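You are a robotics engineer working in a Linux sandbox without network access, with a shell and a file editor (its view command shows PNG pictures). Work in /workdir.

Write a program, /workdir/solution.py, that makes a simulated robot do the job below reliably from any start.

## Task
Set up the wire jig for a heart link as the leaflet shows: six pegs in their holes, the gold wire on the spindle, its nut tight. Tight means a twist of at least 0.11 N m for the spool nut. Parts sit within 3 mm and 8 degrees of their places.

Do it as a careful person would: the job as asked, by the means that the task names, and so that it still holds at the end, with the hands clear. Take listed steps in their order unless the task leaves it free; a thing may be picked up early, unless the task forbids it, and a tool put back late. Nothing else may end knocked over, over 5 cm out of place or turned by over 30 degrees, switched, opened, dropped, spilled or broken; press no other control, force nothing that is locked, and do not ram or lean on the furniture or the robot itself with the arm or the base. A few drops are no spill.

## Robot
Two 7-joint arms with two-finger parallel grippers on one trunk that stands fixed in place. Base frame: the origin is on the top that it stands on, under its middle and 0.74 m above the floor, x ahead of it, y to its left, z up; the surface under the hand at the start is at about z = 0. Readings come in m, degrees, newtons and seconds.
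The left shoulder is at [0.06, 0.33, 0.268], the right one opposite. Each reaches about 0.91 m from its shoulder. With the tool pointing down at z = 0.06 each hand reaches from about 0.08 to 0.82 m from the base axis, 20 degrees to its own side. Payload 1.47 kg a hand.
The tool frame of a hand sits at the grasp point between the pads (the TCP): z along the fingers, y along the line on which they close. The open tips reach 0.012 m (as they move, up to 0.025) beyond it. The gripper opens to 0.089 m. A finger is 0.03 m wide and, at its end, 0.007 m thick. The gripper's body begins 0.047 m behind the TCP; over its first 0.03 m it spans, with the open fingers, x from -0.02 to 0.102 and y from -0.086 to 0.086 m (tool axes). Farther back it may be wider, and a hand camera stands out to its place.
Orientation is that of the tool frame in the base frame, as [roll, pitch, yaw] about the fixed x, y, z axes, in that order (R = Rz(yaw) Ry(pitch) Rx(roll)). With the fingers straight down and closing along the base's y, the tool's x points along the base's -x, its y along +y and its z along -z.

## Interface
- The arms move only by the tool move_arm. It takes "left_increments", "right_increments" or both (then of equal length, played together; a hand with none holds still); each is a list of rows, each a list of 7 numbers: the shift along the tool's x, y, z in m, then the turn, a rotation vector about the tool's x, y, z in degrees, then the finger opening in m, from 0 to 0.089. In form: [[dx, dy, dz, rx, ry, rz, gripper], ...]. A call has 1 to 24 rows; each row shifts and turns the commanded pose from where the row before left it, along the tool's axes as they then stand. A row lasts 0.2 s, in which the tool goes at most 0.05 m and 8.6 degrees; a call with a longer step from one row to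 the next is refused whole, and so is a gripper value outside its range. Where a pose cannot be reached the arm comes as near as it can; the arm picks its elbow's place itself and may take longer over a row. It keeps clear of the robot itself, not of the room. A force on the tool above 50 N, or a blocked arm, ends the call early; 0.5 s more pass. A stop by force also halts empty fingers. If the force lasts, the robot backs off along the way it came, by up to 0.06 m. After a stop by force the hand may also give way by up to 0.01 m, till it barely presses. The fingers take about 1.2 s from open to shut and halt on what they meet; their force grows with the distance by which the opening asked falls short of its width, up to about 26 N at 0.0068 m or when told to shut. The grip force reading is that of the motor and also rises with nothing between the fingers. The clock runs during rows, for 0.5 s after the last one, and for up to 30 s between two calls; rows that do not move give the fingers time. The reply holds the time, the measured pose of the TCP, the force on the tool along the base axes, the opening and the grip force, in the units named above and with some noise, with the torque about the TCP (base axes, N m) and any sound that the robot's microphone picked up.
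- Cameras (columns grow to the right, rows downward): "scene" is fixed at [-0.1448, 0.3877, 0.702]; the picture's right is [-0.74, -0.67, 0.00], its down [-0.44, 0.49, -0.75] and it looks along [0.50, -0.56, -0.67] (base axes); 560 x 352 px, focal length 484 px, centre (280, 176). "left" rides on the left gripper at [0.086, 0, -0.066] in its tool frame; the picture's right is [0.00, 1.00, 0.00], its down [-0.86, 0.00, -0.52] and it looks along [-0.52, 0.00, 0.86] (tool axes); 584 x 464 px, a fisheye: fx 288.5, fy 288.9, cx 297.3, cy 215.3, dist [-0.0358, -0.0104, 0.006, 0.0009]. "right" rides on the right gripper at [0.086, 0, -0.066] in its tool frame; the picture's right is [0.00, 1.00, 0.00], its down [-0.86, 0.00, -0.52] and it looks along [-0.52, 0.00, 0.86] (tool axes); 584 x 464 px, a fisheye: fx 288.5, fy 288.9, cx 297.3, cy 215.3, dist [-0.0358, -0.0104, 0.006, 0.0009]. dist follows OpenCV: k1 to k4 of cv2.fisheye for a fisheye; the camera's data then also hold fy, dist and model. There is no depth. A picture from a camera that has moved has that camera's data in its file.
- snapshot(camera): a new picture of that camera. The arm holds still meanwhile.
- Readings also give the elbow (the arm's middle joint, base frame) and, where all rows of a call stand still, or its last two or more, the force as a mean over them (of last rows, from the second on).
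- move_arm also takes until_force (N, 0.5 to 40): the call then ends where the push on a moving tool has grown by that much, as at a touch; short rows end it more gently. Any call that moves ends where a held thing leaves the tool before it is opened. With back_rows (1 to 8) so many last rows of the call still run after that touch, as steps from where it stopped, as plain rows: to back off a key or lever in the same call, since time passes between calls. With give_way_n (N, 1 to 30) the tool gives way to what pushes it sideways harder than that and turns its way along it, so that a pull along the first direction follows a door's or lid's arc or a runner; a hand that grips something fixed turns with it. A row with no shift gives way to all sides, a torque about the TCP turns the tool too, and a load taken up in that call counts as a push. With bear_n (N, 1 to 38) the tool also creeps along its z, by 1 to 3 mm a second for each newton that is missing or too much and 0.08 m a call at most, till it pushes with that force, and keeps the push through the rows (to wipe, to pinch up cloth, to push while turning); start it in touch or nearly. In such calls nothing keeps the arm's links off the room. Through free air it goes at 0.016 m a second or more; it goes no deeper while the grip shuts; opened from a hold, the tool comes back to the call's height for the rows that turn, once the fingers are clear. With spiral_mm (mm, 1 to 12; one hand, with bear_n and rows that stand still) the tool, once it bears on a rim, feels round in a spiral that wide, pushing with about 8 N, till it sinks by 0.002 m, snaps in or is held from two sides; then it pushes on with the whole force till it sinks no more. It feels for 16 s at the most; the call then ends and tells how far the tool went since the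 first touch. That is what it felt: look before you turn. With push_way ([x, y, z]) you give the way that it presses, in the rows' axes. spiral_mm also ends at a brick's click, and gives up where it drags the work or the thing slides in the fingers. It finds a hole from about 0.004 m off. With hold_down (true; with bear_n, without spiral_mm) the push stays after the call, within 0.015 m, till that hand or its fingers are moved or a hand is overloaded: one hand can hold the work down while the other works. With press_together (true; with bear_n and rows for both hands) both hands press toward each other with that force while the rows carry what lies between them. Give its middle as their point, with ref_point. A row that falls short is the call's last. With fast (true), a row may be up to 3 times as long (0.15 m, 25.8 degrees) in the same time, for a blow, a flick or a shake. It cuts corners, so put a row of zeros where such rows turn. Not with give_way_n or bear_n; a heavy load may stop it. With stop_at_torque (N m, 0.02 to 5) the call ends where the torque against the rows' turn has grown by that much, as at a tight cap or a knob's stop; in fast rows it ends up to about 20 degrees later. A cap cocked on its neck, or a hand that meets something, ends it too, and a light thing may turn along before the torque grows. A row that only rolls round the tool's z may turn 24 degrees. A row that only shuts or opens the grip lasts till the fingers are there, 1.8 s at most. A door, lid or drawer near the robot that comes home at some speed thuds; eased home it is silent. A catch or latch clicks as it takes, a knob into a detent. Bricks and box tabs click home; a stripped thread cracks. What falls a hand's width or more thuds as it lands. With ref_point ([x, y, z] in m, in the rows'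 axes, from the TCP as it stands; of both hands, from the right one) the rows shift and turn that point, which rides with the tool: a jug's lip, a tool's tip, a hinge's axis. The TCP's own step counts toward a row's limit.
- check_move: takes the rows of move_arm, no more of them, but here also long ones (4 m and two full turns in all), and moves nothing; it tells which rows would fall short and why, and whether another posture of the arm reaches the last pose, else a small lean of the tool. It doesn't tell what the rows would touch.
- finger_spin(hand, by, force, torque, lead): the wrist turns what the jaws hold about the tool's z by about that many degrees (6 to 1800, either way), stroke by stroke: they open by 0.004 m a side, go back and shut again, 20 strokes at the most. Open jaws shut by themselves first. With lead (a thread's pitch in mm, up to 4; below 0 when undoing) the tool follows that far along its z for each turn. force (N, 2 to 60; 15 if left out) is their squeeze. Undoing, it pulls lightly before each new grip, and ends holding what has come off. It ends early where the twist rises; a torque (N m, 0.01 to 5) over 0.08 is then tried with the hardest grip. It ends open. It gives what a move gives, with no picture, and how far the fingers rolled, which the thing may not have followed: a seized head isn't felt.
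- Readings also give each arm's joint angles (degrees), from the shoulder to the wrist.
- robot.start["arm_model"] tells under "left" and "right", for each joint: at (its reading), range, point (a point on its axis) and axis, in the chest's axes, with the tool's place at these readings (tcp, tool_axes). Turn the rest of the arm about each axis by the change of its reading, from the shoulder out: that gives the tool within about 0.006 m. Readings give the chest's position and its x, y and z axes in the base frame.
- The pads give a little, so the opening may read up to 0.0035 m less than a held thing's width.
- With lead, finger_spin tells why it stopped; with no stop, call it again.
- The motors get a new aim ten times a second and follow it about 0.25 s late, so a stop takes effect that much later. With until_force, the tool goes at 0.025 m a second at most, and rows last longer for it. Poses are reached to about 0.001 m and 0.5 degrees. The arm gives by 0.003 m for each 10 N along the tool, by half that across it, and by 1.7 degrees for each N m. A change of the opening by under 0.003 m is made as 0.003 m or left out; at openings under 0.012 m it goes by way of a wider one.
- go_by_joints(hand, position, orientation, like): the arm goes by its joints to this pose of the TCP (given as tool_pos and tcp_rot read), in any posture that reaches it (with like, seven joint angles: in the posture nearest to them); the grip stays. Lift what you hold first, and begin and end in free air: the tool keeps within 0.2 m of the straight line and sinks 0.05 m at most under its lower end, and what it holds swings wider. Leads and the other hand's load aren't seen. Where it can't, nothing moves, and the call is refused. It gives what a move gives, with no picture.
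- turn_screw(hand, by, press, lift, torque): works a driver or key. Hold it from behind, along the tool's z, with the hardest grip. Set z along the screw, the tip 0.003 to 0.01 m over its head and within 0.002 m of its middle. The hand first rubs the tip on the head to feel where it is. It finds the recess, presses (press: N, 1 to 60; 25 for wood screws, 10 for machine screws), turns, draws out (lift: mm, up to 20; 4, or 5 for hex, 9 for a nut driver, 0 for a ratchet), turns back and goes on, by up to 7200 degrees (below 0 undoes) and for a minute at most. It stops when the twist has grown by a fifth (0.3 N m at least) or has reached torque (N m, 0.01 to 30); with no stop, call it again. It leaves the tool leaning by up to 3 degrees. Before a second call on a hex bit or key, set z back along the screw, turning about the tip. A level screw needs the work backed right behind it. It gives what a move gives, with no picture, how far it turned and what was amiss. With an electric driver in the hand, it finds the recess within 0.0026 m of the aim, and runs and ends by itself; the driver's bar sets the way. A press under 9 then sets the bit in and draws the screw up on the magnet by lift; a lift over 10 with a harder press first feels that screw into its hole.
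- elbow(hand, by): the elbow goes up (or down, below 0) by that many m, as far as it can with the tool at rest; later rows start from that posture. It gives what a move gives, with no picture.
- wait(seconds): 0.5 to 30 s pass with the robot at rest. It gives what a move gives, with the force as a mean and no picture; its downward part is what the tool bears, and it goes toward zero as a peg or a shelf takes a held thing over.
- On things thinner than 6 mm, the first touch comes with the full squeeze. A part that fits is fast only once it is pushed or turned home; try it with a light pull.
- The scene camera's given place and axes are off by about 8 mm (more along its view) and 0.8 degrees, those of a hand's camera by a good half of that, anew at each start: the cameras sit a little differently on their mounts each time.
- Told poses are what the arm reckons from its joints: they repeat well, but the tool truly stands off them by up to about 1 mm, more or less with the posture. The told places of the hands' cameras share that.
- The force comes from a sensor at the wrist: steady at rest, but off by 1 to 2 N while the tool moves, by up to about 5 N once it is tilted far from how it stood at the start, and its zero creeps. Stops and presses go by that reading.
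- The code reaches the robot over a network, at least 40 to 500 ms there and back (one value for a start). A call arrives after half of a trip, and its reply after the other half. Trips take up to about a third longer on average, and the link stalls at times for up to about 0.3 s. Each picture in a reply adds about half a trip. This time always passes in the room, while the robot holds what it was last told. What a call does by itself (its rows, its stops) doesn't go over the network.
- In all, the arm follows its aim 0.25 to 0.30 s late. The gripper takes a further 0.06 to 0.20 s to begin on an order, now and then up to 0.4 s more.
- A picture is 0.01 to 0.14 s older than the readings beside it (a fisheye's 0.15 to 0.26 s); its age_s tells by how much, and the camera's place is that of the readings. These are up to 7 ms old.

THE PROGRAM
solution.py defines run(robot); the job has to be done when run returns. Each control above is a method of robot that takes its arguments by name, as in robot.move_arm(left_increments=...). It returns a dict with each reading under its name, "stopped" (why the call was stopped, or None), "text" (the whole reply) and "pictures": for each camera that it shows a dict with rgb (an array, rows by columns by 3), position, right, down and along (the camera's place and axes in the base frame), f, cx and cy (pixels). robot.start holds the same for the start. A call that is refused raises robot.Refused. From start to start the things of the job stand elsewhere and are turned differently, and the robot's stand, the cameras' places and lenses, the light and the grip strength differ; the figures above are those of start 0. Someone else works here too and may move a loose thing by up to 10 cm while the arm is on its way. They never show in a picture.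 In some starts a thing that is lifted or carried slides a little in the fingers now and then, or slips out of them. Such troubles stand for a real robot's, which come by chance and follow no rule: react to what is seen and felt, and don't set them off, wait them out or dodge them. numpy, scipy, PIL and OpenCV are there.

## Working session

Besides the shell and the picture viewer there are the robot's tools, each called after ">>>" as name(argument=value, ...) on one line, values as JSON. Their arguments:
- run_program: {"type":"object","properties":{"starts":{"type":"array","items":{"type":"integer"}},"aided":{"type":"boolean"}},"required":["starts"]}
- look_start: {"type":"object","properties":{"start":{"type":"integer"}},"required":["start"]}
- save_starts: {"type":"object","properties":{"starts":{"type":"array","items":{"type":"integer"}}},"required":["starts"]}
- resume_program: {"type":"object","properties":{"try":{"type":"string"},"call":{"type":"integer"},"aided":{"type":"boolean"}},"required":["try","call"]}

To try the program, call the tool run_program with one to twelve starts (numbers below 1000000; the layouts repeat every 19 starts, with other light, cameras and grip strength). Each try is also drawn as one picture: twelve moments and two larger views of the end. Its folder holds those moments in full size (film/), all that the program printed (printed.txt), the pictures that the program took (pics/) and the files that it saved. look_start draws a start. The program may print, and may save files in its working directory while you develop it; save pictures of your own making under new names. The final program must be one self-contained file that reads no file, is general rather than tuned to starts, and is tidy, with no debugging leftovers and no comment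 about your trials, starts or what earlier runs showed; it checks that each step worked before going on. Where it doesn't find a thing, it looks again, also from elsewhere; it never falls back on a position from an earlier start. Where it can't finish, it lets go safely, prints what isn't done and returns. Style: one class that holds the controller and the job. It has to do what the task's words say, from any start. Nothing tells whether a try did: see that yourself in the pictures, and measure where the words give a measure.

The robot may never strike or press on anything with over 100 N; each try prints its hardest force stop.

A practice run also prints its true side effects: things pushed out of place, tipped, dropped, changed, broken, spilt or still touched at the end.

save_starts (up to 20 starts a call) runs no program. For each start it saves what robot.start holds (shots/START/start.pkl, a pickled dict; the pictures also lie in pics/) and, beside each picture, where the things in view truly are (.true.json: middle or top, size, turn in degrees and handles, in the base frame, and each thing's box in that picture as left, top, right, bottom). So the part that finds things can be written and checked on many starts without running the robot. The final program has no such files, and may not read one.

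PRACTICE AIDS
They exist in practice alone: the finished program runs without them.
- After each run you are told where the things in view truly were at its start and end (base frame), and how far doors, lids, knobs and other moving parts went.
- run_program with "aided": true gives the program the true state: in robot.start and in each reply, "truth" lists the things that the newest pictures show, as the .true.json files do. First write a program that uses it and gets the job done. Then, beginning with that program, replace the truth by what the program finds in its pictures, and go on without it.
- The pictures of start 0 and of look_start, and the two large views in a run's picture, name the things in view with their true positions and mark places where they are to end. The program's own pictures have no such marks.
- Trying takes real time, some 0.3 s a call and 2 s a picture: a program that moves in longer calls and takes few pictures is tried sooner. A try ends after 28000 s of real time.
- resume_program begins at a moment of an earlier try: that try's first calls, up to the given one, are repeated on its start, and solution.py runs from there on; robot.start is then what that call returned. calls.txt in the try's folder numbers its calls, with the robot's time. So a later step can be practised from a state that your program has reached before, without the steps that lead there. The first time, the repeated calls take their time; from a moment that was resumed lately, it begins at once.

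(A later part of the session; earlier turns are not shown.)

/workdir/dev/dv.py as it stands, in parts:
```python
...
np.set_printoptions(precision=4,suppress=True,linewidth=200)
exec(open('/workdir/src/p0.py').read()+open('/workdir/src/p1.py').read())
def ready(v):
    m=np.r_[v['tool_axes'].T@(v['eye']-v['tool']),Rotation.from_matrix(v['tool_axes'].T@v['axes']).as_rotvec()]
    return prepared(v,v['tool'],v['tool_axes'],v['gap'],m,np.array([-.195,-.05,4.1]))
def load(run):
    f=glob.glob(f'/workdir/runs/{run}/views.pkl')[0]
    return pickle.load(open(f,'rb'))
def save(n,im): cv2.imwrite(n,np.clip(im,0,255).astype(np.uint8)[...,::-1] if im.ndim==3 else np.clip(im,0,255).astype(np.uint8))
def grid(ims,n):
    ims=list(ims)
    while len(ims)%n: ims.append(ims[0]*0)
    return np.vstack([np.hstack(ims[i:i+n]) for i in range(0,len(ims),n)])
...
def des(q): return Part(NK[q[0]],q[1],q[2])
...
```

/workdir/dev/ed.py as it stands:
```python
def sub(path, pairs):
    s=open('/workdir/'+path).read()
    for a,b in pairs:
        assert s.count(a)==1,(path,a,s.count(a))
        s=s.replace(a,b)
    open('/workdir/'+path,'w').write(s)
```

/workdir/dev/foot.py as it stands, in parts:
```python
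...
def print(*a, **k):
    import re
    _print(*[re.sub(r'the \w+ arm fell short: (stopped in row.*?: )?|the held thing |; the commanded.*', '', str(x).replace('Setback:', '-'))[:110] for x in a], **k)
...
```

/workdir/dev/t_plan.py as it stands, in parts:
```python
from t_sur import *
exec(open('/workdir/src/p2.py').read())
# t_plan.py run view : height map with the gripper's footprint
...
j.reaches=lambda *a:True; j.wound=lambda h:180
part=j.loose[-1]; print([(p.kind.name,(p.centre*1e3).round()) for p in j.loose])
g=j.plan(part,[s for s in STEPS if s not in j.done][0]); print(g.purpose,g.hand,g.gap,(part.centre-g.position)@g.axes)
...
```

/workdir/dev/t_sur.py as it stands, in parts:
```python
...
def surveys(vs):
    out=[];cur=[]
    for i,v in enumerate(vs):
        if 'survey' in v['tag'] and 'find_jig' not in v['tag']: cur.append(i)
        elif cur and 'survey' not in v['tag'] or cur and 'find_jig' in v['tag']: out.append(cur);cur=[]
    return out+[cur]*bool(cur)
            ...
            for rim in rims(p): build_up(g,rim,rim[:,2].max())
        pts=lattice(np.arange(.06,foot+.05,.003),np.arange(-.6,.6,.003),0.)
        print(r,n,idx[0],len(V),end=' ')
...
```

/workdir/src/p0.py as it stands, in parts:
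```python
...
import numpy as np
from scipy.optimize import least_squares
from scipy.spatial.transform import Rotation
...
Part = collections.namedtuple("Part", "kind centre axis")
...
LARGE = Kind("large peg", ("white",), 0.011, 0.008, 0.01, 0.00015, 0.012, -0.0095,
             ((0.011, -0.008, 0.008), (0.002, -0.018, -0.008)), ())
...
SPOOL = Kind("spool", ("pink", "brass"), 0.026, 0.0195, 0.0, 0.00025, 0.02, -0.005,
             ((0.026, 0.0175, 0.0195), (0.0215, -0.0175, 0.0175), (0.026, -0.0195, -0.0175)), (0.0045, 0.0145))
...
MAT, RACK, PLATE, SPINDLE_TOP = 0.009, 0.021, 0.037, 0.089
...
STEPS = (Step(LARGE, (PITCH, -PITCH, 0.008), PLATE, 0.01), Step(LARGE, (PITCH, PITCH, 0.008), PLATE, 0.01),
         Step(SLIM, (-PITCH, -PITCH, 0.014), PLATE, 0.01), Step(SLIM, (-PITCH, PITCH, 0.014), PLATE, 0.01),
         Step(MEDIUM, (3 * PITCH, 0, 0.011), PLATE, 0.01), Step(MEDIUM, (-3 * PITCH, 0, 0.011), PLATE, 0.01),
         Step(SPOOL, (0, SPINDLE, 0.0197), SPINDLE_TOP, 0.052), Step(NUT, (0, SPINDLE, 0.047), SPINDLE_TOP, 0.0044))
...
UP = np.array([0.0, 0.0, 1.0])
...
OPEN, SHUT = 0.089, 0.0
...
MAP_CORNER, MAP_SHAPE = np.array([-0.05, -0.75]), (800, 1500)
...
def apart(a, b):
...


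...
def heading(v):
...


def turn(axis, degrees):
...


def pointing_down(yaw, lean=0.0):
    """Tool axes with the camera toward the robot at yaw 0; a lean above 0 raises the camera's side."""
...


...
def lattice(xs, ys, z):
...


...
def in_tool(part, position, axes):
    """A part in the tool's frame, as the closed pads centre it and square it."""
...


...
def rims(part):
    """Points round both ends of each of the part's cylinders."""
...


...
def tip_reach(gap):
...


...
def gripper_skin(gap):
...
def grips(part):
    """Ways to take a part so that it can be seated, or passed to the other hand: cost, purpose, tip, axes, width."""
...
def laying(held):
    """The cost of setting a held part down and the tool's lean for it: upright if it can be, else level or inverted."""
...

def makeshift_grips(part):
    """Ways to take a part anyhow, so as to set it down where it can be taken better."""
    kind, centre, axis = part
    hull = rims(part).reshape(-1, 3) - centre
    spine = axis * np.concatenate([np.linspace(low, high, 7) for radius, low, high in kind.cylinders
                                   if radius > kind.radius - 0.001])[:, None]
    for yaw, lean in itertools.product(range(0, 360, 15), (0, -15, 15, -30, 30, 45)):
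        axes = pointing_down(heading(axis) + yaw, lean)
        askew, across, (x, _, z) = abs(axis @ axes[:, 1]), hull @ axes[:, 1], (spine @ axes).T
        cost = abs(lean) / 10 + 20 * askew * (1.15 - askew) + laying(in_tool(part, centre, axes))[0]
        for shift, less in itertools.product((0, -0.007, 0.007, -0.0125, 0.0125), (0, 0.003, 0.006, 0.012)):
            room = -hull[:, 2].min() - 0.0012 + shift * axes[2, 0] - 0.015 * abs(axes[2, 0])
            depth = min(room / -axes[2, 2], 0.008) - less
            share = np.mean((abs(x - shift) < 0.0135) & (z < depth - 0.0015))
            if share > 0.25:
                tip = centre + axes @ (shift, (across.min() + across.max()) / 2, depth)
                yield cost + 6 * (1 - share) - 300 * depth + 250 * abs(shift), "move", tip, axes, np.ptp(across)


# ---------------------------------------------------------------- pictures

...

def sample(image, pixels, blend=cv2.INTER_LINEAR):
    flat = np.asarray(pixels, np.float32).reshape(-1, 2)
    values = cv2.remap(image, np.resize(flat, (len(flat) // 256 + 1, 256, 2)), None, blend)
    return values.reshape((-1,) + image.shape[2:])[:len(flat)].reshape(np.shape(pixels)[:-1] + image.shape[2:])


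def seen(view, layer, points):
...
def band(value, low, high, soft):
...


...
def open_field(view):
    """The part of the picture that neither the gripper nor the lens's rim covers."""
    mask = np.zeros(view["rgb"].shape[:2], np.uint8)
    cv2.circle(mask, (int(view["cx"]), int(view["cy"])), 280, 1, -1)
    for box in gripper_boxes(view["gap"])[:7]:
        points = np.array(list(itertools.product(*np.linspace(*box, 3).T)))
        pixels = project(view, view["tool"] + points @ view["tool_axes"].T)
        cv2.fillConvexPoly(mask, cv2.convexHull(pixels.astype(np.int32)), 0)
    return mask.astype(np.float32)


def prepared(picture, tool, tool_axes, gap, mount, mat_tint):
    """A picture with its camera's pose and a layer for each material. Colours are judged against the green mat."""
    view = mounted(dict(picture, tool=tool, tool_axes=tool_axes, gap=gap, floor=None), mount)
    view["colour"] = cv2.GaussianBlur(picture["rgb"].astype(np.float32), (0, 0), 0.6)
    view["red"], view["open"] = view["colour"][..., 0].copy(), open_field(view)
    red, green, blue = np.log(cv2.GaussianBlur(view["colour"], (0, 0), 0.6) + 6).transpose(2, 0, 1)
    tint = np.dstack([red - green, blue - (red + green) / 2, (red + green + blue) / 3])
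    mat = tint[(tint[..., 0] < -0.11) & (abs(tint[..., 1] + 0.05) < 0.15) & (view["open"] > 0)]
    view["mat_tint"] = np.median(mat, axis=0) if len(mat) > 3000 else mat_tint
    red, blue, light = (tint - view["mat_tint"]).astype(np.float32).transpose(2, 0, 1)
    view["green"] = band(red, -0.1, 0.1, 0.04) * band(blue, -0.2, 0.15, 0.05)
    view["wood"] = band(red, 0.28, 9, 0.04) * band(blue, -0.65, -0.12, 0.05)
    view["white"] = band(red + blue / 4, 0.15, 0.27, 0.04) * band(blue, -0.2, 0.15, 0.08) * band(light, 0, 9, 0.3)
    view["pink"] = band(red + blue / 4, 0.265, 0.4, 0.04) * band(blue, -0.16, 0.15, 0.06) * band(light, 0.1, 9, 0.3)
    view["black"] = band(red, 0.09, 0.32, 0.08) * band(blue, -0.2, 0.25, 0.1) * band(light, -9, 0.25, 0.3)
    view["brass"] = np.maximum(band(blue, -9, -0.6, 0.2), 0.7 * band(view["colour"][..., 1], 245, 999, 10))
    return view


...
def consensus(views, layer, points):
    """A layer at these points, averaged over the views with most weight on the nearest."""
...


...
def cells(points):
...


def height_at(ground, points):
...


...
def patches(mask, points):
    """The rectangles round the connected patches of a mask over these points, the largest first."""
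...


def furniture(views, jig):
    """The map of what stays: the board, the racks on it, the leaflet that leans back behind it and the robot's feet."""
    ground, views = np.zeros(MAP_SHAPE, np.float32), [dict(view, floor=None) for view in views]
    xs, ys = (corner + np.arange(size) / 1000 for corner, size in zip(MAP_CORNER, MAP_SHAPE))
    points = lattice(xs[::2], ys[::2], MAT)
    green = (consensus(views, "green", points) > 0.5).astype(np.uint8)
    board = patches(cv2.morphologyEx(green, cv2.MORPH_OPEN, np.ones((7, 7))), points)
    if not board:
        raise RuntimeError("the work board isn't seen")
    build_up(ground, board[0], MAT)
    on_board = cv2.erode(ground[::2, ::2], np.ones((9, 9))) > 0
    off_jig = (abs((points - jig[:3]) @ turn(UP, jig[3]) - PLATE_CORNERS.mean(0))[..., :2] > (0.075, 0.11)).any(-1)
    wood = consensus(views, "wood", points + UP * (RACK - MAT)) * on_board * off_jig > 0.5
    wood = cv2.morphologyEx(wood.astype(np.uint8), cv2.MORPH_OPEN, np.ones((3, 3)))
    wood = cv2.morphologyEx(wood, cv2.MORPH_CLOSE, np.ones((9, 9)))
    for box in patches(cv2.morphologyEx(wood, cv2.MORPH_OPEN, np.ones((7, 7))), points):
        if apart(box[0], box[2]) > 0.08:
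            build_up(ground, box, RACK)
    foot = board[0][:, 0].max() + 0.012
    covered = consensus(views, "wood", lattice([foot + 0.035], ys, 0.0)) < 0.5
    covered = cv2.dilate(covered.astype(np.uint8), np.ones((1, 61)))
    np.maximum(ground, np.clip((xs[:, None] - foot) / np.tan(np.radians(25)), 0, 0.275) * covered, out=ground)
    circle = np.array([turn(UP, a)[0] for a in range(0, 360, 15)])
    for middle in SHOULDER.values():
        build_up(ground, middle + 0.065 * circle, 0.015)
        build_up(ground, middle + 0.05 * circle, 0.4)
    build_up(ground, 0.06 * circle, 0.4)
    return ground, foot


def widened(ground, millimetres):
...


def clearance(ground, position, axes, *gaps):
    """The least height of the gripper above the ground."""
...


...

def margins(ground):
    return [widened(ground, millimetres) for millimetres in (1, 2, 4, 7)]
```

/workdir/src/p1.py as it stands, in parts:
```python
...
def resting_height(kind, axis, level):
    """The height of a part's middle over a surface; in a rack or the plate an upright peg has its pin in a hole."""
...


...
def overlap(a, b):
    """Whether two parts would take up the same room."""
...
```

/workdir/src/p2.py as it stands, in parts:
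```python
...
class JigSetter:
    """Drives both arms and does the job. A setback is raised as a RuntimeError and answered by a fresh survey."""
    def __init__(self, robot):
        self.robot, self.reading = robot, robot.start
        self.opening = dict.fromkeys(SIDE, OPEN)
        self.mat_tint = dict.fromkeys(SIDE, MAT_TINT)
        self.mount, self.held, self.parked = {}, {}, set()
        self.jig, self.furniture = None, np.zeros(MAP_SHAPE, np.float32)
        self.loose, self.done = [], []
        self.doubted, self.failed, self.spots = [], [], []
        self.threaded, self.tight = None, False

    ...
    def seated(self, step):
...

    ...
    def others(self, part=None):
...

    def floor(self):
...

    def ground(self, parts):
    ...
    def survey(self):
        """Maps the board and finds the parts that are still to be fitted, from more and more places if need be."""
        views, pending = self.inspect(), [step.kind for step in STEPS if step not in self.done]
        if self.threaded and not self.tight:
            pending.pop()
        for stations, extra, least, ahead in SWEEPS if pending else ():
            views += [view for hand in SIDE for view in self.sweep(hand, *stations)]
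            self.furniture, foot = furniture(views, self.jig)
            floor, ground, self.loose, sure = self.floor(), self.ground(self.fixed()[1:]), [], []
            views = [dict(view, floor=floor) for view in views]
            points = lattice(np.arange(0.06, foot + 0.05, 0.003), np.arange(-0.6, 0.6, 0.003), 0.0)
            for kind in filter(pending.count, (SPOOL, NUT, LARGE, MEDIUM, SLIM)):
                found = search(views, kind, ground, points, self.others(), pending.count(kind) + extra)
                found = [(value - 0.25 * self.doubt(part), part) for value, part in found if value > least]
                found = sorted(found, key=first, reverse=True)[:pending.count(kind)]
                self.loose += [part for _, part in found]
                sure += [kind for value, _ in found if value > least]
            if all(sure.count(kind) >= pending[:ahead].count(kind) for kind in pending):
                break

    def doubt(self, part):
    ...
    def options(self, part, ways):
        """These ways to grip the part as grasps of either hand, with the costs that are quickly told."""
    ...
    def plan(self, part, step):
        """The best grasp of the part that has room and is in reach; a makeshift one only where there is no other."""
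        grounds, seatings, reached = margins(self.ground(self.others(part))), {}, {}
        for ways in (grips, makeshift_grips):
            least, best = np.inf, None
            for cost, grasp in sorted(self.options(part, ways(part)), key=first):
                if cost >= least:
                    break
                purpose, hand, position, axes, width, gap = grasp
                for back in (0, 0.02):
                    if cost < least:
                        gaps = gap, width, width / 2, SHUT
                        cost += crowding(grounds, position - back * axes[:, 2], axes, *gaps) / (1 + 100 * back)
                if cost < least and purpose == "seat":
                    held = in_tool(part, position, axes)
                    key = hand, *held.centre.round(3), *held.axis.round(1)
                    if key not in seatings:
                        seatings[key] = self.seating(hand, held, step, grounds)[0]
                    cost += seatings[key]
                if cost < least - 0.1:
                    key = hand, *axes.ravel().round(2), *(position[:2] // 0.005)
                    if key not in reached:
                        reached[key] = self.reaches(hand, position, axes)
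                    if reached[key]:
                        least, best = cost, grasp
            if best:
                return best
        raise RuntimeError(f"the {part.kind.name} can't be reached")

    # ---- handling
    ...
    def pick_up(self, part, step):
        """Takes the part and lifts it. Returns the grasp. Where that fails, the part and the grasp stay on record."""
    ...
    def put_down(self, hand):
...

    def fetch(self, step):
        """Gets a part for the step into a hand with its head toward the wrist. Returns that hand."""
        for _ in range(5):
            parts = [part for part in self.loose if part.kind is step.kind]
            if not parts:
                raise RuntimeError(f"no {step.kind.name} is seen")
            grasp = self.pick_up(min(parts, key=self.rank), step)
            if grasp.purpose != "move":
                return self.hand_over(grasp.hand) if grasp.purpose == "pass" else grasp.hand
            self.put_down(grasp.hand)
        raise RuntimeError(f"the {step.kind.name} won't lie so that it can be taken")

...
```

View /workdir/a.png

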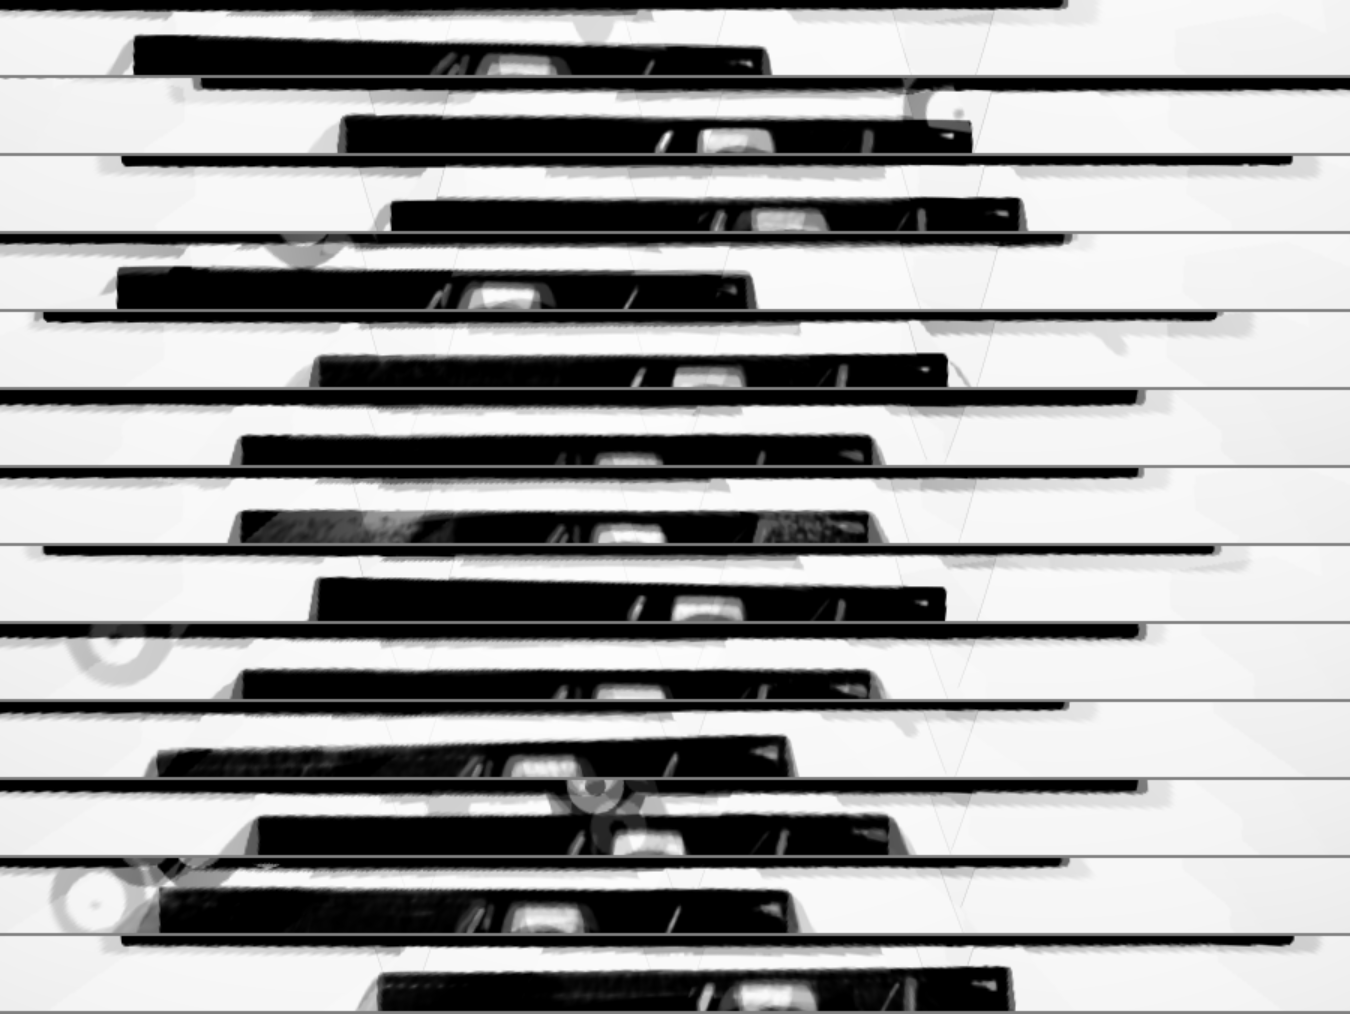

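```bash
cd /workdir/dev; python3 - <<'E'
from ed import sub
sub('src/p0.py',[('''from scipy.optimize''','''from scipy.ndimage import median_filter, minimum_filter
from scipy.optimize'''),
('''    board = patches(cv2.morphologyEx(green, cv2.MORPH_OPEN, np.ones((7, 7))), points)
''','''    board = patches(cv2.dilate(cv2.erode(green, np.ones((7, 7))), np.ones((9, 9))), points)
'''),
('''    on_board = cv2.erode(ground[::2, ::2], np.ones((9, 9))) > 0
''','''    on_board = cv2.erode(ground[::2, ::2], np.ones((11, 11))) > 0
'''),
('''    foot = board[0][:, 0].max() + 0.012
    covered = consensus(views, "wood", lattice([foot + 0.035], ys, 0.0)) < 0.5
    covered = cv2.dilate(covered.astype(np.uint8), np.ones((1, 61)))
    np.maximum(ground, np.clip((xs[:, None] - foot) / np.tan(np.radians(25)), 0, 0.275) * covered, out=ground)
''','''    edge = board[0][:, 0].max()
    bare = (consensus(views, "wood", lattice(edge + np.arange(14, 44) / 1000, ys, 0.0)) > 0.5).cumprod(0).sum(0)
    bare = minimum_filter(median_filter(bare, 101), 61)
    slope = (xs[:, None] - edge - (bare + 10) / 1000) / np.tan(np.radians(25))
    np.maximum(ground, np.clip(slope, 0, 0.275) * (bare < 30), out=ground)
'''),
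('''    return ground, foot
''','''    return ground, edge
'''),
('''    """The map of what stays: the board, the racks on it, the leaflet that leans back behind it and the robot's feet."""
''','''    """The map of what stays, and the board's far edge. The leaflet leans back from where the bare table ends."""
''')])
sub('src/p2.py',[('self.furniture, foot = furniture','self.furniture, edge = furniture'),('np.arange(0.06, foot + 0.05, 0.003)','np.arange(0.06, edge + 0.06, 0.003)')])
sub('dev/t_sur.py',[('foot+.05','foot+.06')])
E
cat > t_foot.py <<'E'
from t_sur import *
ims=[]
for r in sys.argv[1:]:
    vs=load(r); idx=surveys(vs)[0]; V=[dict(ready(vs[i]),floor=None) for i in idx]; jig=vs[idx[-1]]['jig']
    T=[t for i in idx for t in vs[i]['truth']]; b=[t for t in T if t['name']=='work board'][0]; L=[t for t in T if t['name']=='leaflet'][0]
    g,edge=furniture(V,jig); xs=MAP_CORNER[0]+np.arange(800)/1000
    out=[]
    for dy in (-.26,-.23,-.2,-.1,0,.1,.2,.23,.26):
        col=g[:,int((L['centre'][1]+dy-MAP_CORNER[1])*1000)]; k=np.flatnonzero((col>0)&(xs>edge+.003))
        out.append(round((xs[k[0]]-(L['centre'][0]-.0965))*1e3) if len(k) else None)
    bd=np.argwhere(abs(g-MAT)<1e-5); bd=bd[xs[bd[:,0]]<edge+.002]/1000+MAP_CORNER
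    print(r,'board err',((bd.min(0)-b['centre'][:2]+(.15,.39))*1e3).round(),((bd.max(0)-b['centre'][:2]-(.15,.39))*1e3).round(),L['yaw'],out)
    ims.append(cv2.applyColorMap(np.clip(g*6000,0,255).astype(np.uint8),cv2.COLORMAP_JET)[::-2,::-2][80:350,100:650])
save('/workdir/a.png',grid(ims,3))
print([len(gripper_skin(g)) for g in (0,.03)])
E
python3 t_foot.py 025_start76 025_start80 025_start83 025_start84 025_start89 025_start90 025_start91 025_start92 025_start93 025_start94 024_start58 024_start59
```

```text
025_start76 board err [0. 0.] [0. 0.] -91.0 [None, -4, -4, -3, 0, 2, 3, 3, None]
025_start80 board err [0. 2.] [-2. -2.] -90.0 [None, -1, -1, -1, 0, 1, 2, 2, None]
025_start83 board err [0. 0.] [ 0. -0.] -90.0 [None, 1, 0, 0, 0, -1, -1, -1, None]
025_start84 board err [0. 2.] [0. 2.] -90.0 [None, -2, -2, -1, 0, 1, 3, 3, None]
025_start89 board err [0. 0.] [0. 0.] -90.0 [None, 0, 0, 0, 0, -1, -1, -1, None]
025_start90 board err [0. 0.] [-2.  0.] -90.0 [None, -1, -2, -1, -2, -2, -2, -2, None]
025_start91 board err [2. 0.] [0. 0.] -90.0 [None, 0, -1, 0, 0, 0, 0, 0, None]
025_start92 board err [0. 0.] [0. 0.] -91.0 [None, -3, -3, -3, -1, 1, 2, 2, None]
025_start93 board err [0. 2.] [-2.  0.] -90.0 [None, -1, -2, -1, -1, -1, -1, -1, None]
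025_start94 board err [-1.  1.] [1. 1.] -89.0 [None, 5, 4, 2, -1, -4, -5, -5, None]
024_start58 board err [2. 0.] [0. 0.] -90.0 [None, 1, 1, 1, -1, 0, 0, 0, None]
024_start59 board err [-2.  1.] [1. 1.] -90.0 [None, -1, -1, -1, 0, 0, 0, 0, None]
[5154, 5154]
```

View /workdir/a.png

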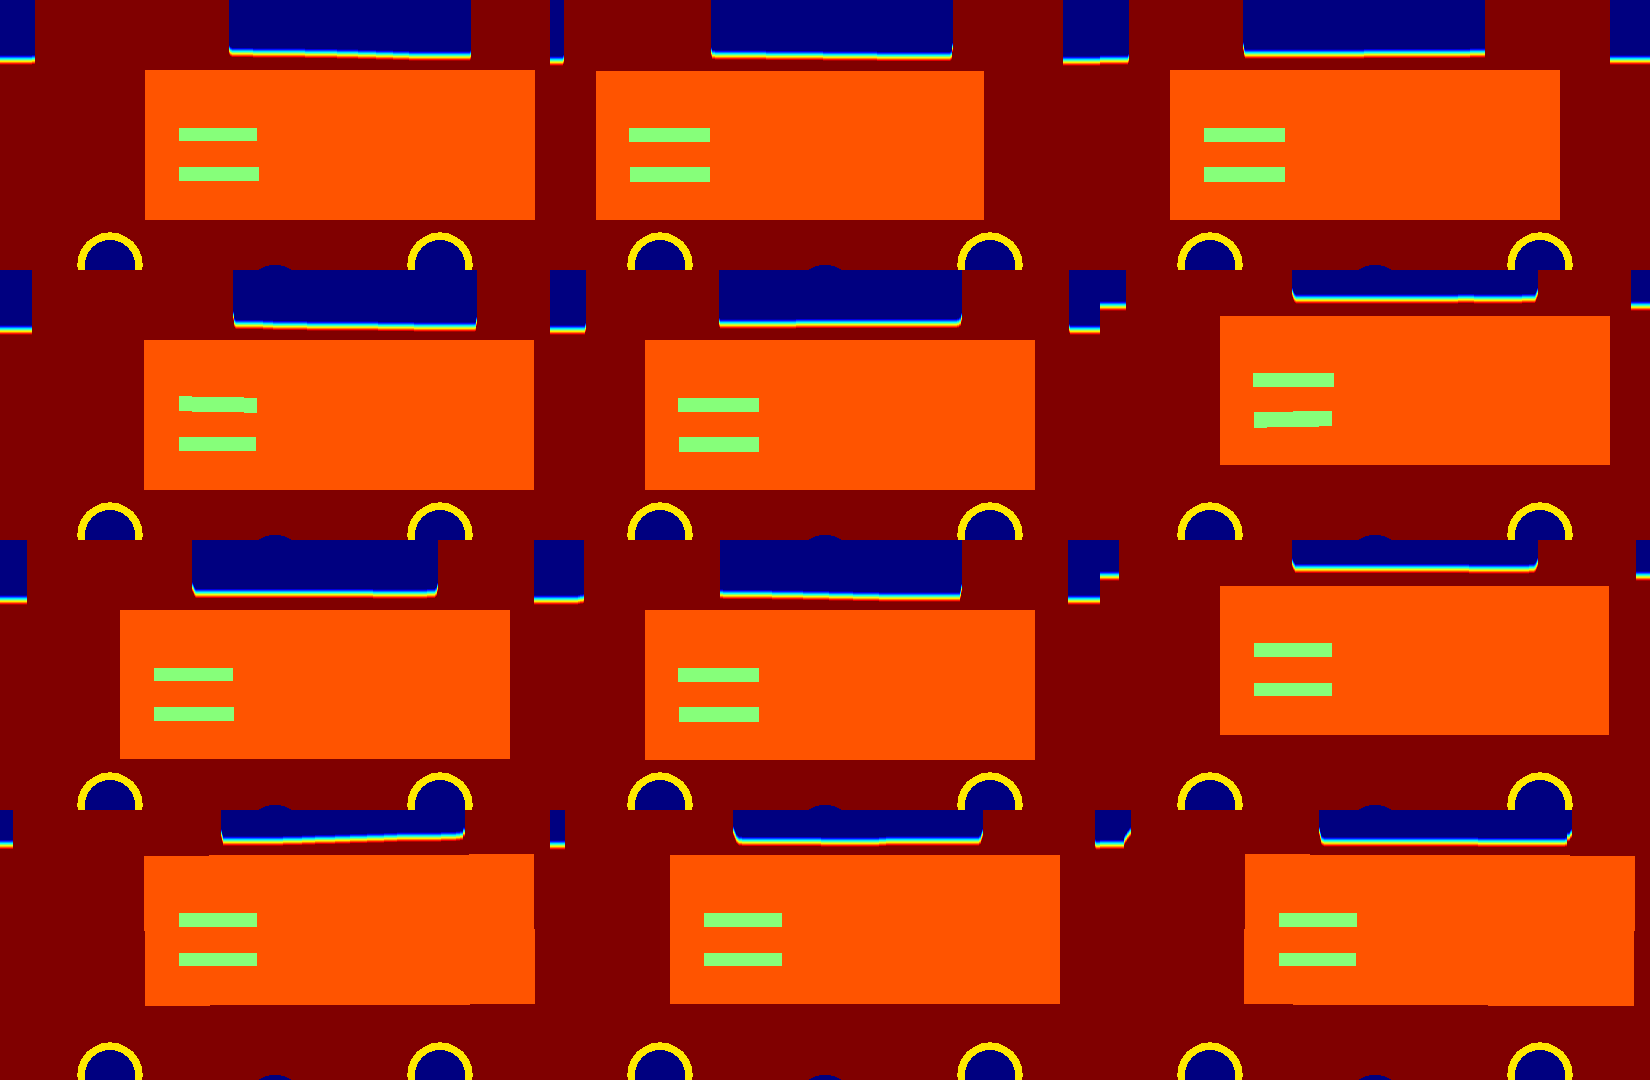

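```bash
cd /workdir/dev; cp ../src/p0.py /tmp/p0_old.py; python3 - <<'E'
from ed import sub
s=open('/workdir/src/p0.py').read()
a=s.index('def makeshift_grips'); b=s.index('# ---------------------------------------------------------------- pictures')
s=s[:a]+'''def makeshift_grips(part, ground):
    """Ways to take a part anyhow, as deep as the ground allows, so as to set it down where it can be taken better."""
    kind, centre, axis = part
    hull = rims(part).reshape(-1, 3) - centre
    spine = centre + axis * np.concatenate([np.linspace(low, high, 7) for radius, low, high in kind.cylinders
                                            if radius > kind.radius - 0.001])[:, None]
    for yaw, lean in itertools.product([*(heading(axis) + np.arange(0, 360, 15)), 0, 180], (0, -15, 15, -30, 30, 45)):
        axes = pointing_down(yaw, lean)
        (_, askew, along), across = abs(axis @ axes), hull @ axes[:, 1]
        width, slack = np.ptp(across), 0.3 * kind.radius * (1 - along ** 2)
        cost = abs(lean) / 10 + 20 * askew * (1.15 - askew) + laying(in_tool(part, centre, axes))[0]
        for shift in (0, -0.007, 0.007, -0.0125, 0.0125):
            tip = centre + axes @ (shift, (across.min() + across.max()) / 2, 0.008)
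            room = clearance(ground, tip - tip_reach(width) * axes[:, 2], axes, width + 0.005, width, width / 2, SHUT)
            tip[2] += max(0.0012 - room, 0)
            x, _, z = ((spine - tip) @ axes).T
            taken = (abs(x) < 0.0135) & (z < slack - 0.0015)
            if taken.mean() > 0.25:
                shallow = 300 * z.mean() + 1500 * max(z[taken].mean() + 0.0015, 0)
                yield cost + 6 * (1 - taken.mean()) + shallow + 250 * abs(x.mean()), "move", tip, axes, width


'''+s[b:]
open('/workdir/src/p0.py','w').write(s)
sub('src/p2.py',[('''        for ways in (grips, makeshift_grips):
''','''        for ways in (grips(part), makeshift_grips(part, grounds[0])):
'''),('self.options(part, ways(part))','self.options(part, ways)')])
E
cat > t_mc.py <<'E'
from t_sur import *
import os
exec(open('/workdir/src/p2.py').read())
class R: start={}
if not os.path.exists('scenes.pkl'):
    S=[]
    for r in '025_start76 025_start80 025_start83 025_start84 025_start89 025_start90 025_start91 025_start92 025_start93 025_start94 024_start58 024_start59'.split():
        vs=load(r); idx=surveys(vs)[0]; V=[ready(vs[i]) for i in idx]; v=vs[idx[-1]+1]
        S.append((v['jig'],(furniture(V,v['jig'])[0]*1e4).round().astype(np.uint16),v['loose']))
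    pickle.dump(S,open('scenes.pkl','wb'))
S=pickle.load(open('scenes.pkl','rb'))
def free(p,g):
    P=rims(p).reshape(-1,3); return (P[:,2]-height_at(g,P)).min()>-.0005
def case(seed):
    rng=np.random.default_rng(seed)
    jig,f,loose=S[rng.integers(len(S))]; j=JigSetter(R); j.jig=jig; j.furniture=f.astype(np.float32)/1e4; j.loose=[des(p) for p in loose]
    j.reaches=lambda *a:True; j.wound=lambda h:180
    n=rng.choice([0,1,0,1,2,3,4,5,6,7])
    for k in range(n+1):
        src=[p for p in j.loose if p.kind is STEPS[k].kind][0]; j.loose=[p for p in j.loose if p is not src]
    j.done=list(STEPS[:n]); kind=STEPS[n].kind; g=j.ground(j.others()); fl=j.floor()
    while True:
        c=src.centre+rng.uniform(0,1.1)*(j.seated(STEPS[n]).centre-src.centre)+rng.normal(0,.025,3); ax=turn(UP,rng.uniform(0,360))[0]
        lev=height_at(fl,c[None])[0]
        if abs(lev-RACK)<.002 or lev>.04: continue
        def at(c,lev,ax): return Part(kind,np.r_[c[:2],resting_height(kind,ax,lev)],ax)
        if not free(at(c,lev,ax),g): continue
        d=np.cross(ax,UP); s=rng.exponential(.12 if kind in (LARGE,SPOOL) else .06); hit=''
        for _ in range(int(s*1000)):
            c2=c+d*.001; l2=min(lev,height_at(fl,c2[None])[0])
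            if not free(at(c2,lev,ax),g):
                hit='hit'
                if rng.random()<.6:
                    for _ in range(60):
                        sg=rng.choice([-1,1]); a2=turn(UP,2*sg)@ax; c3=c+d*.0005
                        if free(at(c3,lev,a2),g): c,ax=c3,a2
                break
            c=c2
            if l2<lev and free(at(c,l2,ax),g): lev=l2
        p=at(c,lev,ax)
        if abs(height_at(fl,c[None])[0]-lev)<1e-4 and c[0]>0: break
    j.loose.append(p); return j,p,STEPS[n],hit
if __name__=='__main__':
    import collections; C=collections.Counter()
    for seed in (range(int(sys.argv[1]),int(sys.argv[2])) if ',' not in sys.argv[1] else eval(sys.argv[1])):
        j,p,step,hit=case(seed); t=time.process_time()
        try: g=j.plan(p,step)
        except RuntimeError: g=None
        C[g.purpose if g else None]+=1
        if not g or ',' in sys.argv[1]:
            print(seed,p.kind.name,(p.centre*1e3).round(),'jig',((p.centre-j.jig[:3])*1e3).round()[:2],'hd %.0f'%heading(p.axis),hit,g and (g.purpose,round(np.degrees(np.arcsin(g.axes[2,0])))),[(o.kind.name,round(apart(o.centre[:2],p.centre[:2])*1e3)) for o in j.others(p) if apart(o.centre[:2],p.centre[:2])<.06],'%.1fs'%(time.process_time()-t),flush=True)
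    print(C)
E
python3 t_mc.py 0 1; (time timeout 560 python3 t_mc.py 1 120 > o1.txt 2>&1 & timeout 560 python3 t_mc.py 120 240 > o2.txt 2>&1; wait); cat o1.txt o2.txt
```

```text
0 medium peg [423. 156.  15.] jig [ 87. 204.] hd 31 hit None [('medium peg', 10)] 1.2s
Counter({None: 1})
16 slim peg [288. -32.  41.] jig [ 3. 16.] hd 57 hit None [('large peg', 32), ('large peg', 11), ('slim peg', 34)] 0.9s
33 slim peg [279.  83.  13.] jig [-58. 131.] hd 171 hit None [] 1.1s
50 medium peg [ 326. -115.   43.] jig [ -9. -17.] hd 127  None [('large peg', 23), ('large peg', 38), ('slim peg', 6), ('slim peg', 31), ('medium peg', 53)] 1.1s
Counter({'move': 67, 'pass': 49, None: 3})
123 medium peg [506. 103.   6.] jig [221. 201.] hd 24 hit None [] 1.0s
161 slim peg [350. -81.  41.] jig [14. 18.] hd -44 hit None [('large peg', 32), ('large peg', 4)] 1.1s
221 slim peg [257. 144.  13.] jig [-28. 142.] hd -106 hit None [] 1.0s
Counter({'pass': 64, 'move': 53, None: 3})
real	1m36.218s
user	1m32.023s
sys	0m0.757s
```

```bash
cd /workdir/dev; cat > t_mcv.py <<'E'
from t_mc import *
ims=[]
for seed in eval(sys.argv[1]):
    j,p,step,hit=case(seed); G=j.ground(j.others(p)); im=cv2.applyColorMap(np.clip(G*4000,0,255).astype(np.uint8),cv2.COLORMAP_JET)
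    c=cells(p.centre).astype(int); im=cv2.resize(im[c[1]-50:c[1]+50,c[0]-50:c[0]+50],None,fx=4,fy=4,interpolation=0)
    for rim in rims(p): cv2.polylines(im,[cv2.convexHull(((cells(rim)-c+50)*4).astype(np.int32))],1,(255,255,255))
    ims.append(im[::-1,::-1])
save('/workdir/a.png',grid(ims,4))
E
python3 t_mcv.py 16,33,221,123; python3 t_plan.py 025_start76 71 2>&1 | head -3;  python3 t_mcv.py 16,33,221,123
```

```text
[('spool', array([ 331., -279.,   29.])), ('spool nut', array([ 153., -336.,   16.])), ('large peg', array([464., -87.,  12.])), ('medium peg', array([364., 159.,  30.])), ('medium peg', array([357., 104.,  30.])), ('slim peg', array([320., 115.,  35.])), ('slim peg', array([240., 170.,  35.]))]
seat left 0.024 [-0.     -0.      0.0258]
1.0 seat left 0.024 rho 177 [243.0977 167.2236  61.6933] 0.0 [241.9983 151.3525  34.549 ] 13.549041047086583
```

View /workdir/a.png

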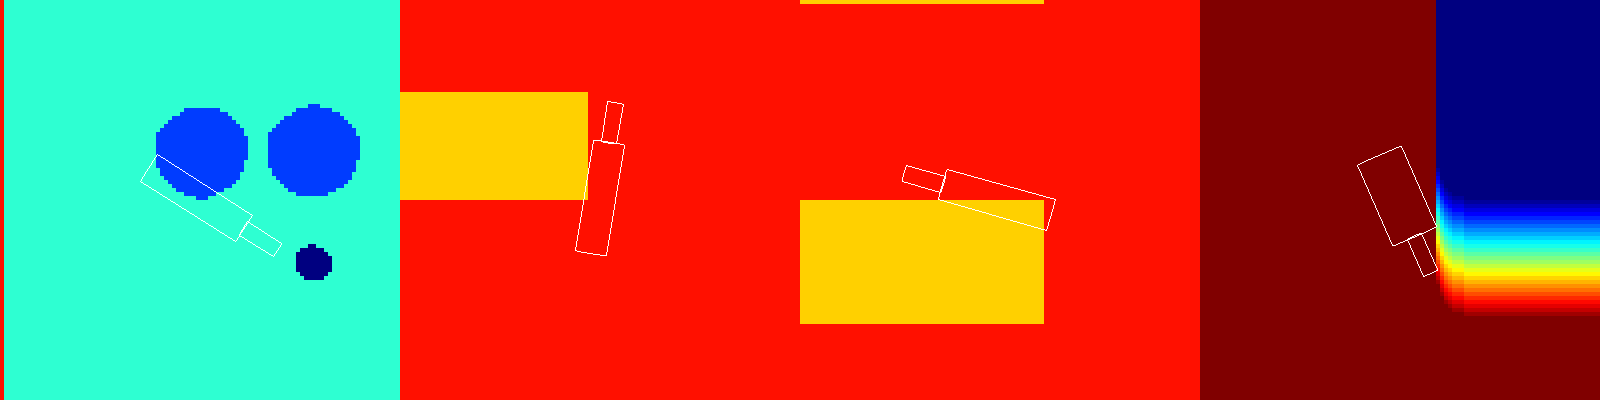

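```bash
cd /workdir/dev; python3 - <<'E'
from ed import sub
sub('src/p0.py',[('median_filter(bare, 101), 61)','median_filter(bare, 101), 31)'),
('''def margins(ground):
    return [widened(ground, millimetres) for millimetres in (1, 2, 4, 7)]
''','''def margins(ground):
    return [widened(ground, millimetres) for millimetres in (1, 2, 4, 7)]


def grip_tiers(part, ground):
    """Sets of grips with the maps that they have to clear: proper ones, makeshift ones, and those that may just fit."""
    grounds = margins(ground)
    yield grips(part), grounds
    yield makeshift_grips(part, grounds[0]), grounds
    grounds = [cv2.erode(ground, np.ones((5, 5))), ground, *grounds[:2]]
    yield makeshift_grips(part, grounds[0]), grounds
''')])
sub('src/p2.py',[('''        """The best grasp of the part that has room and is in reach; a makeshift one only where there is no other."""
        grounds, seatings, reached = margins(self.ground(self.others(part))), {}, {}
        for ways in (grips(part), makeshift_grips(part, grounds[0])):
''','''        """The best grasp of the part that has room and is in reach; a makeshift one only where there is no other."""
        seatings, reached = {}, {}
        for ways, grounds in grip_tiers(part, self.ground(self.others(part))):
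'''),
('''        raise RuntimeError(f"the {part.kind.name} can't be reached")
''','''        self.hemmed_in.append(part)
        raise RuntimeError(f"the {part.kind.name} can't be reached")
'''),
('''        self.doubted, self.failed, self.spots = [], [], []
''','''        self.doubted, self.hemmed_in, self.failed, self.spots = [], [], [], []
'''),
('''    def fetch(self, step):
''','''    def make_room(self, part):
        """Takes away the nearest loose neighbour of a part that has proved hard to take."""
        def distance(other):
            return apart(other.centre[:2], part.centre[:2]) - other.kind.radius - part.kind.radius

        neighbours = [other for other in self.loose if other is not part and distance(other) < 0.04]
        if neighbours and (self.doubt(part) > 1 or any(overlap(part, other) for other in self.hemmed_in)):
            neighbour = min(neighbours, key=lambda other: distance(other) + 0.02 * self.doubt(other))
            self.put_down(self.pick_up(neighbour, next(step for step in STEPS if step.kind is neighbour.kind)).hand)

    def fetch(self, step):
'''),
('''            grasp = self.pick_up(min(parts, key=self.rank), step)
''','''            part = min(parts, key=self.rank)
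            self.make_room(part)
            grasp = self.pick_up(part, step)
''')])
sub('dev/t_plan.py',[("part=j.loose[-1];","part=[p for p in j.loose if p.kind is [s for s in STEPS if s not in j.done][0].kind][-1];")])
E
for a in "025_start76 71" "025_start76 97" "025_start84 76"; do python3 t_plan.py $a 2>&1 | sed -n '2p;$p' | cut -c1-150; done; python3 t_mc.py 0,16,33,50,123,161,221
```

```text
move left 0.04291535210906326 [-0.007   0.      0.0231]
13.2 pass left 0.031 rho 193 [481.2304 -97.9484  36.339 ] inf [ 570.9925 -133.1491  103.8124] -110.63831992140638
move left 0.04291944715512752 [-0.007   0.      0.0181]
12.3 pass left 0.038 rho 196 [482.9983 -97.7898  36.5502] inf [ 583.5523 -132.9735   86.5502] -157.92362911316513
move right 0.03781743627134715 [0.007 0.    0.017]
13.7 pass right 0.038 rho 330 [ 341.2107 -221.031    41.5049] inf [ 344.4768 -219.5035   16.9522] -20.047838274296055
0 medium peg [423. 156.  15.] jig [ 87. 204.] hd 31 hit ('move', 0) [('medium peg', 10)] 2.2s
16 slim peg [288. -32.  41.] jig [ 3. 16.] hd 57 hit None [('large peg', 32), ('large peg', 11), ('slim peg', 34)] 2.0s
33 slim peg [279.  83.  13.] jig [-58. 131.] hd 171 hit ('move', 0) [] 1.9s
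50 medium peg [ 326. -115.   43.] jig [ -9. -17.] hd 127  None [('large peg', 23), ('large peg', 38), ('slim peg', 6), ('slim peg', 31), ('medium peg', 53)] 2.1s
123 medium peg [506. 103.   6.] jig [221. 201.] hd 24 hit None [] 1.8s
161 slim peg [350. -81.  41.] jig [14. 18.] hd -44 hit None [('large peg', 32), ('large peg', 4)] 2.0s
221 slim peg [257. 144.  13.] jig [-28. 142.] hd -106 hit ('move', 0) [] 2.2s
Counter({None: 4, 'move': 3})
```

```bash
cd /workdir/dev; python3 - <<'E'
from ed import sub
sub('src/p0.py',[('''def sample(image, pixels, blend=cv2.INTER_LINEAR):
    flat = np.asarray(pixels, np.float32).reshape(-1, 2)
    values = cv2.remap(image, np.resize(flat, (len(flat) // 256 + 1, 256, 2)), None, blend)
''','''def sample(image, pixels, blend=cv2.INTER_LINEAR):
    """The image's values at these pixels; bytes stand for shares from 0 to 1."""
    flat = np.asarray(pixels, np.float32).reshape(-1, 2)
    values = cv2.remap(image, np.resize(flat, (len(flat) // 256 + 1, 256, 2)), None, blend)
    values = values / np.float32(255) if image.dtype == np.uint8 else values
'''),
('280, 1, -1)','280, 255, -1)'),('    return mask.astype(np.float32)\n','    return mask\n'),
('''    view["green"] = band(red, -0.1, 0.1, 0.04) * band(blue, -0.2, 0.15, 0.05)
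    view["wood"] = band(red, 0.28, 9, 0.04) * band(blue, -0.65, -0.12, 0.05)
    view["white"] = band(red + blue / 4, 0.15, 0.27, 0.04) * band(blue, -0.2, 0.15, 0.08) * band(light, 0, 9, 0.3)
    view["pink"] = band(red + blue / 4, 0.265, 0.4, 0.04) * band(blue, -0.16, 0.15, 0.06) * band(light, 0.1, 9, 0.3)
    view["black"] = band(red, 0.09, 0.32, 0.08) * band(blue, -0.2, 0.25, 0.1) * band(light, -9, 0.25, 0.3)
    view["brass"] = np.maximum(band(blue, -9, -0.6, 0.2), 0.7 * band(view["colour"][..., 1], 245, 999, 10))
    return view
''','''    layers = dict(
        green=band(red, -0.1, 0.1, 0.04) * band(blue, -0.2, 0.15, 0.05),
        wood=band(red, 0.28, 9, 0.04) * band(blue, -0.65, -0.12, 0.05),
        white=band(red + blue / 4, 0.15, 0.27, 0.04) * band(blue, -0.2, 0.15, 0.08) * band(light, 0, 9, 0.3),
        pink=band(red + blue / 4, 0.265, 0.4, 0.04) * band(blue, -0.16, 0.15, 0.06) * band(light, 0.1, 9, 0.3),
        black=band(red, 0.09, 0.32, 0.08) * band(blue, -0.2, 0.25, 0.1) * band(light, -9, 0.25, 0.3),
        brass=np.maximum(band(blue, -9, -0.6, 0.2), 0.7 * band(view["colour"][..., 1], 245, 999, 10)))
    return dict(view, **{name: np.uint8(255 * layer + 0.5) for name, layer in layers.items()})
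''')])
E
python3 -m cProfile -s cumtime t_sur.py 025_start76:3 | head -45 | cut -c1-150; /usr/bin/time -v python3 t_sur.py 025_start76:4 2>&1 | grep -E 'Maximum res|025' | cut -c1-250
```

```text
025_start76 3 56 15 | spl 1.85 x0.77 | spt 1.64 x0.89 | lag 1.37 x1.01[482, 48, 13] | meg 1.54 1.52 x0.76 | slg 1.63 1.58 81s
         20533337 function calls (20513393 primitive calls) in 82.931 seconds

   Ordered by: cumulative time

   ncalls  tottime  percall  cumtime  percall filename:lineno(function)
    528/1    0.029    0.000   82.948   82.948 {built-in method builtins.exec}
        1    0.002    0.002   82.948   82.948 t_sur.py:1(<module>)
        5    0.006    0.001   77.451   15.490 <string>:760(search)
       32    0.030    0.001   51.878    1.621 <string>:713(posed)
     2415    1.925    0.001   40.398    0.017 <string>:581(fitted)
      562    0.013    0.000   36.962    0.066 <string>:737(judged)
        5    0.038    0.008   25.059    5.012 <string>:657(seeds)
      562    0.017    0.000   24.419    0.043 <string>:681(settled)
    14743    4.424    0.000   24.396    0.002 <string>:540(outline)
      727    0.695    0.001   20.732    0.029 <string>:630(likeness)
    77748   11.689    0.000   16.949    0.000 <string>:268(project)
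14630/11516    0.323    0.000   16.405    0.001 {built-in method builtins.sum}
    18952    2.185    0.000   16.255    0.001 <string>:328(in_sight)
       75    0.430    0.006   14.316    0.191 <string>:337(consensus)
     7812    0.034    0.000   13.279    0.002 <string>:634(<genexpr>)
     5208    5.913    0.001   13.245    0.003 <string>:618(silhouettes)
    96983    1.487    0.000   11.611    0.000 <string>:276(sample)
    13913    1.235    0.000   10.909    0.001 <string>:565(edges)
    20077    0.144    0.000    9.439    0.000 <string>:284(seen)
      562    0.002    0.000    9.317    0.017 <string>:707(loose_evidence)
     2223    0.022    0.000    9.311    0.004 <string>:709(<genexpr>)
    83165    2.201    0.000    7.010    0.000 numeric.py:1556(cross)
    45698    0.914    0.000    6.644    0.000 <string>:517(flanks)
   229192    2.158    0.000    5.635    0.000 _linalg.py:2623(norm)
    19543    0.064    0.000    5.462    0.000 <string>:435(height_at)
    23278    2.277    0.000    5.123    0.000 <string>:525(hidden)
    96983    5.092    0.000    5.092    0.000 {remap}
   429558    5.070    0.000    5.070    0.000 {method 'reduce' of 'numpy.ufunc' objects}
    55652    1.877    0.000    4.767    0.000 <string>:571(<genexpr>)
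   249495    1.170    0.000    4.266    0.000 numeric.py:1482(moveaxis)
     1693    0.046    0.000    4.146    0.002 <string>:603(hits)
    98620    0.829    0.000    4.022    0.000 <string>:81(apart)
     1661    0.012    0.000    3.949    0.002 <string>:614(evidence)
       90    0.006    0.000    3.931    0.044 <string>:669(<genexpr>)
       72    0.013    0.000    3.287    0.046 __init__.py:1(<module>)
    77748    2.495    0.000    3.234    0.000 _polynomial_impl.py:711(polyval)
        1    0.040    0.040    3.111    3.111 <string>:452(furniture)
     1200    0.068    0.000    2.967    0.002 <string>:340(<genexpr>)
    96983    1.963    0.000    2.901    0.000 fromnumeric.py:1533(resize)
```

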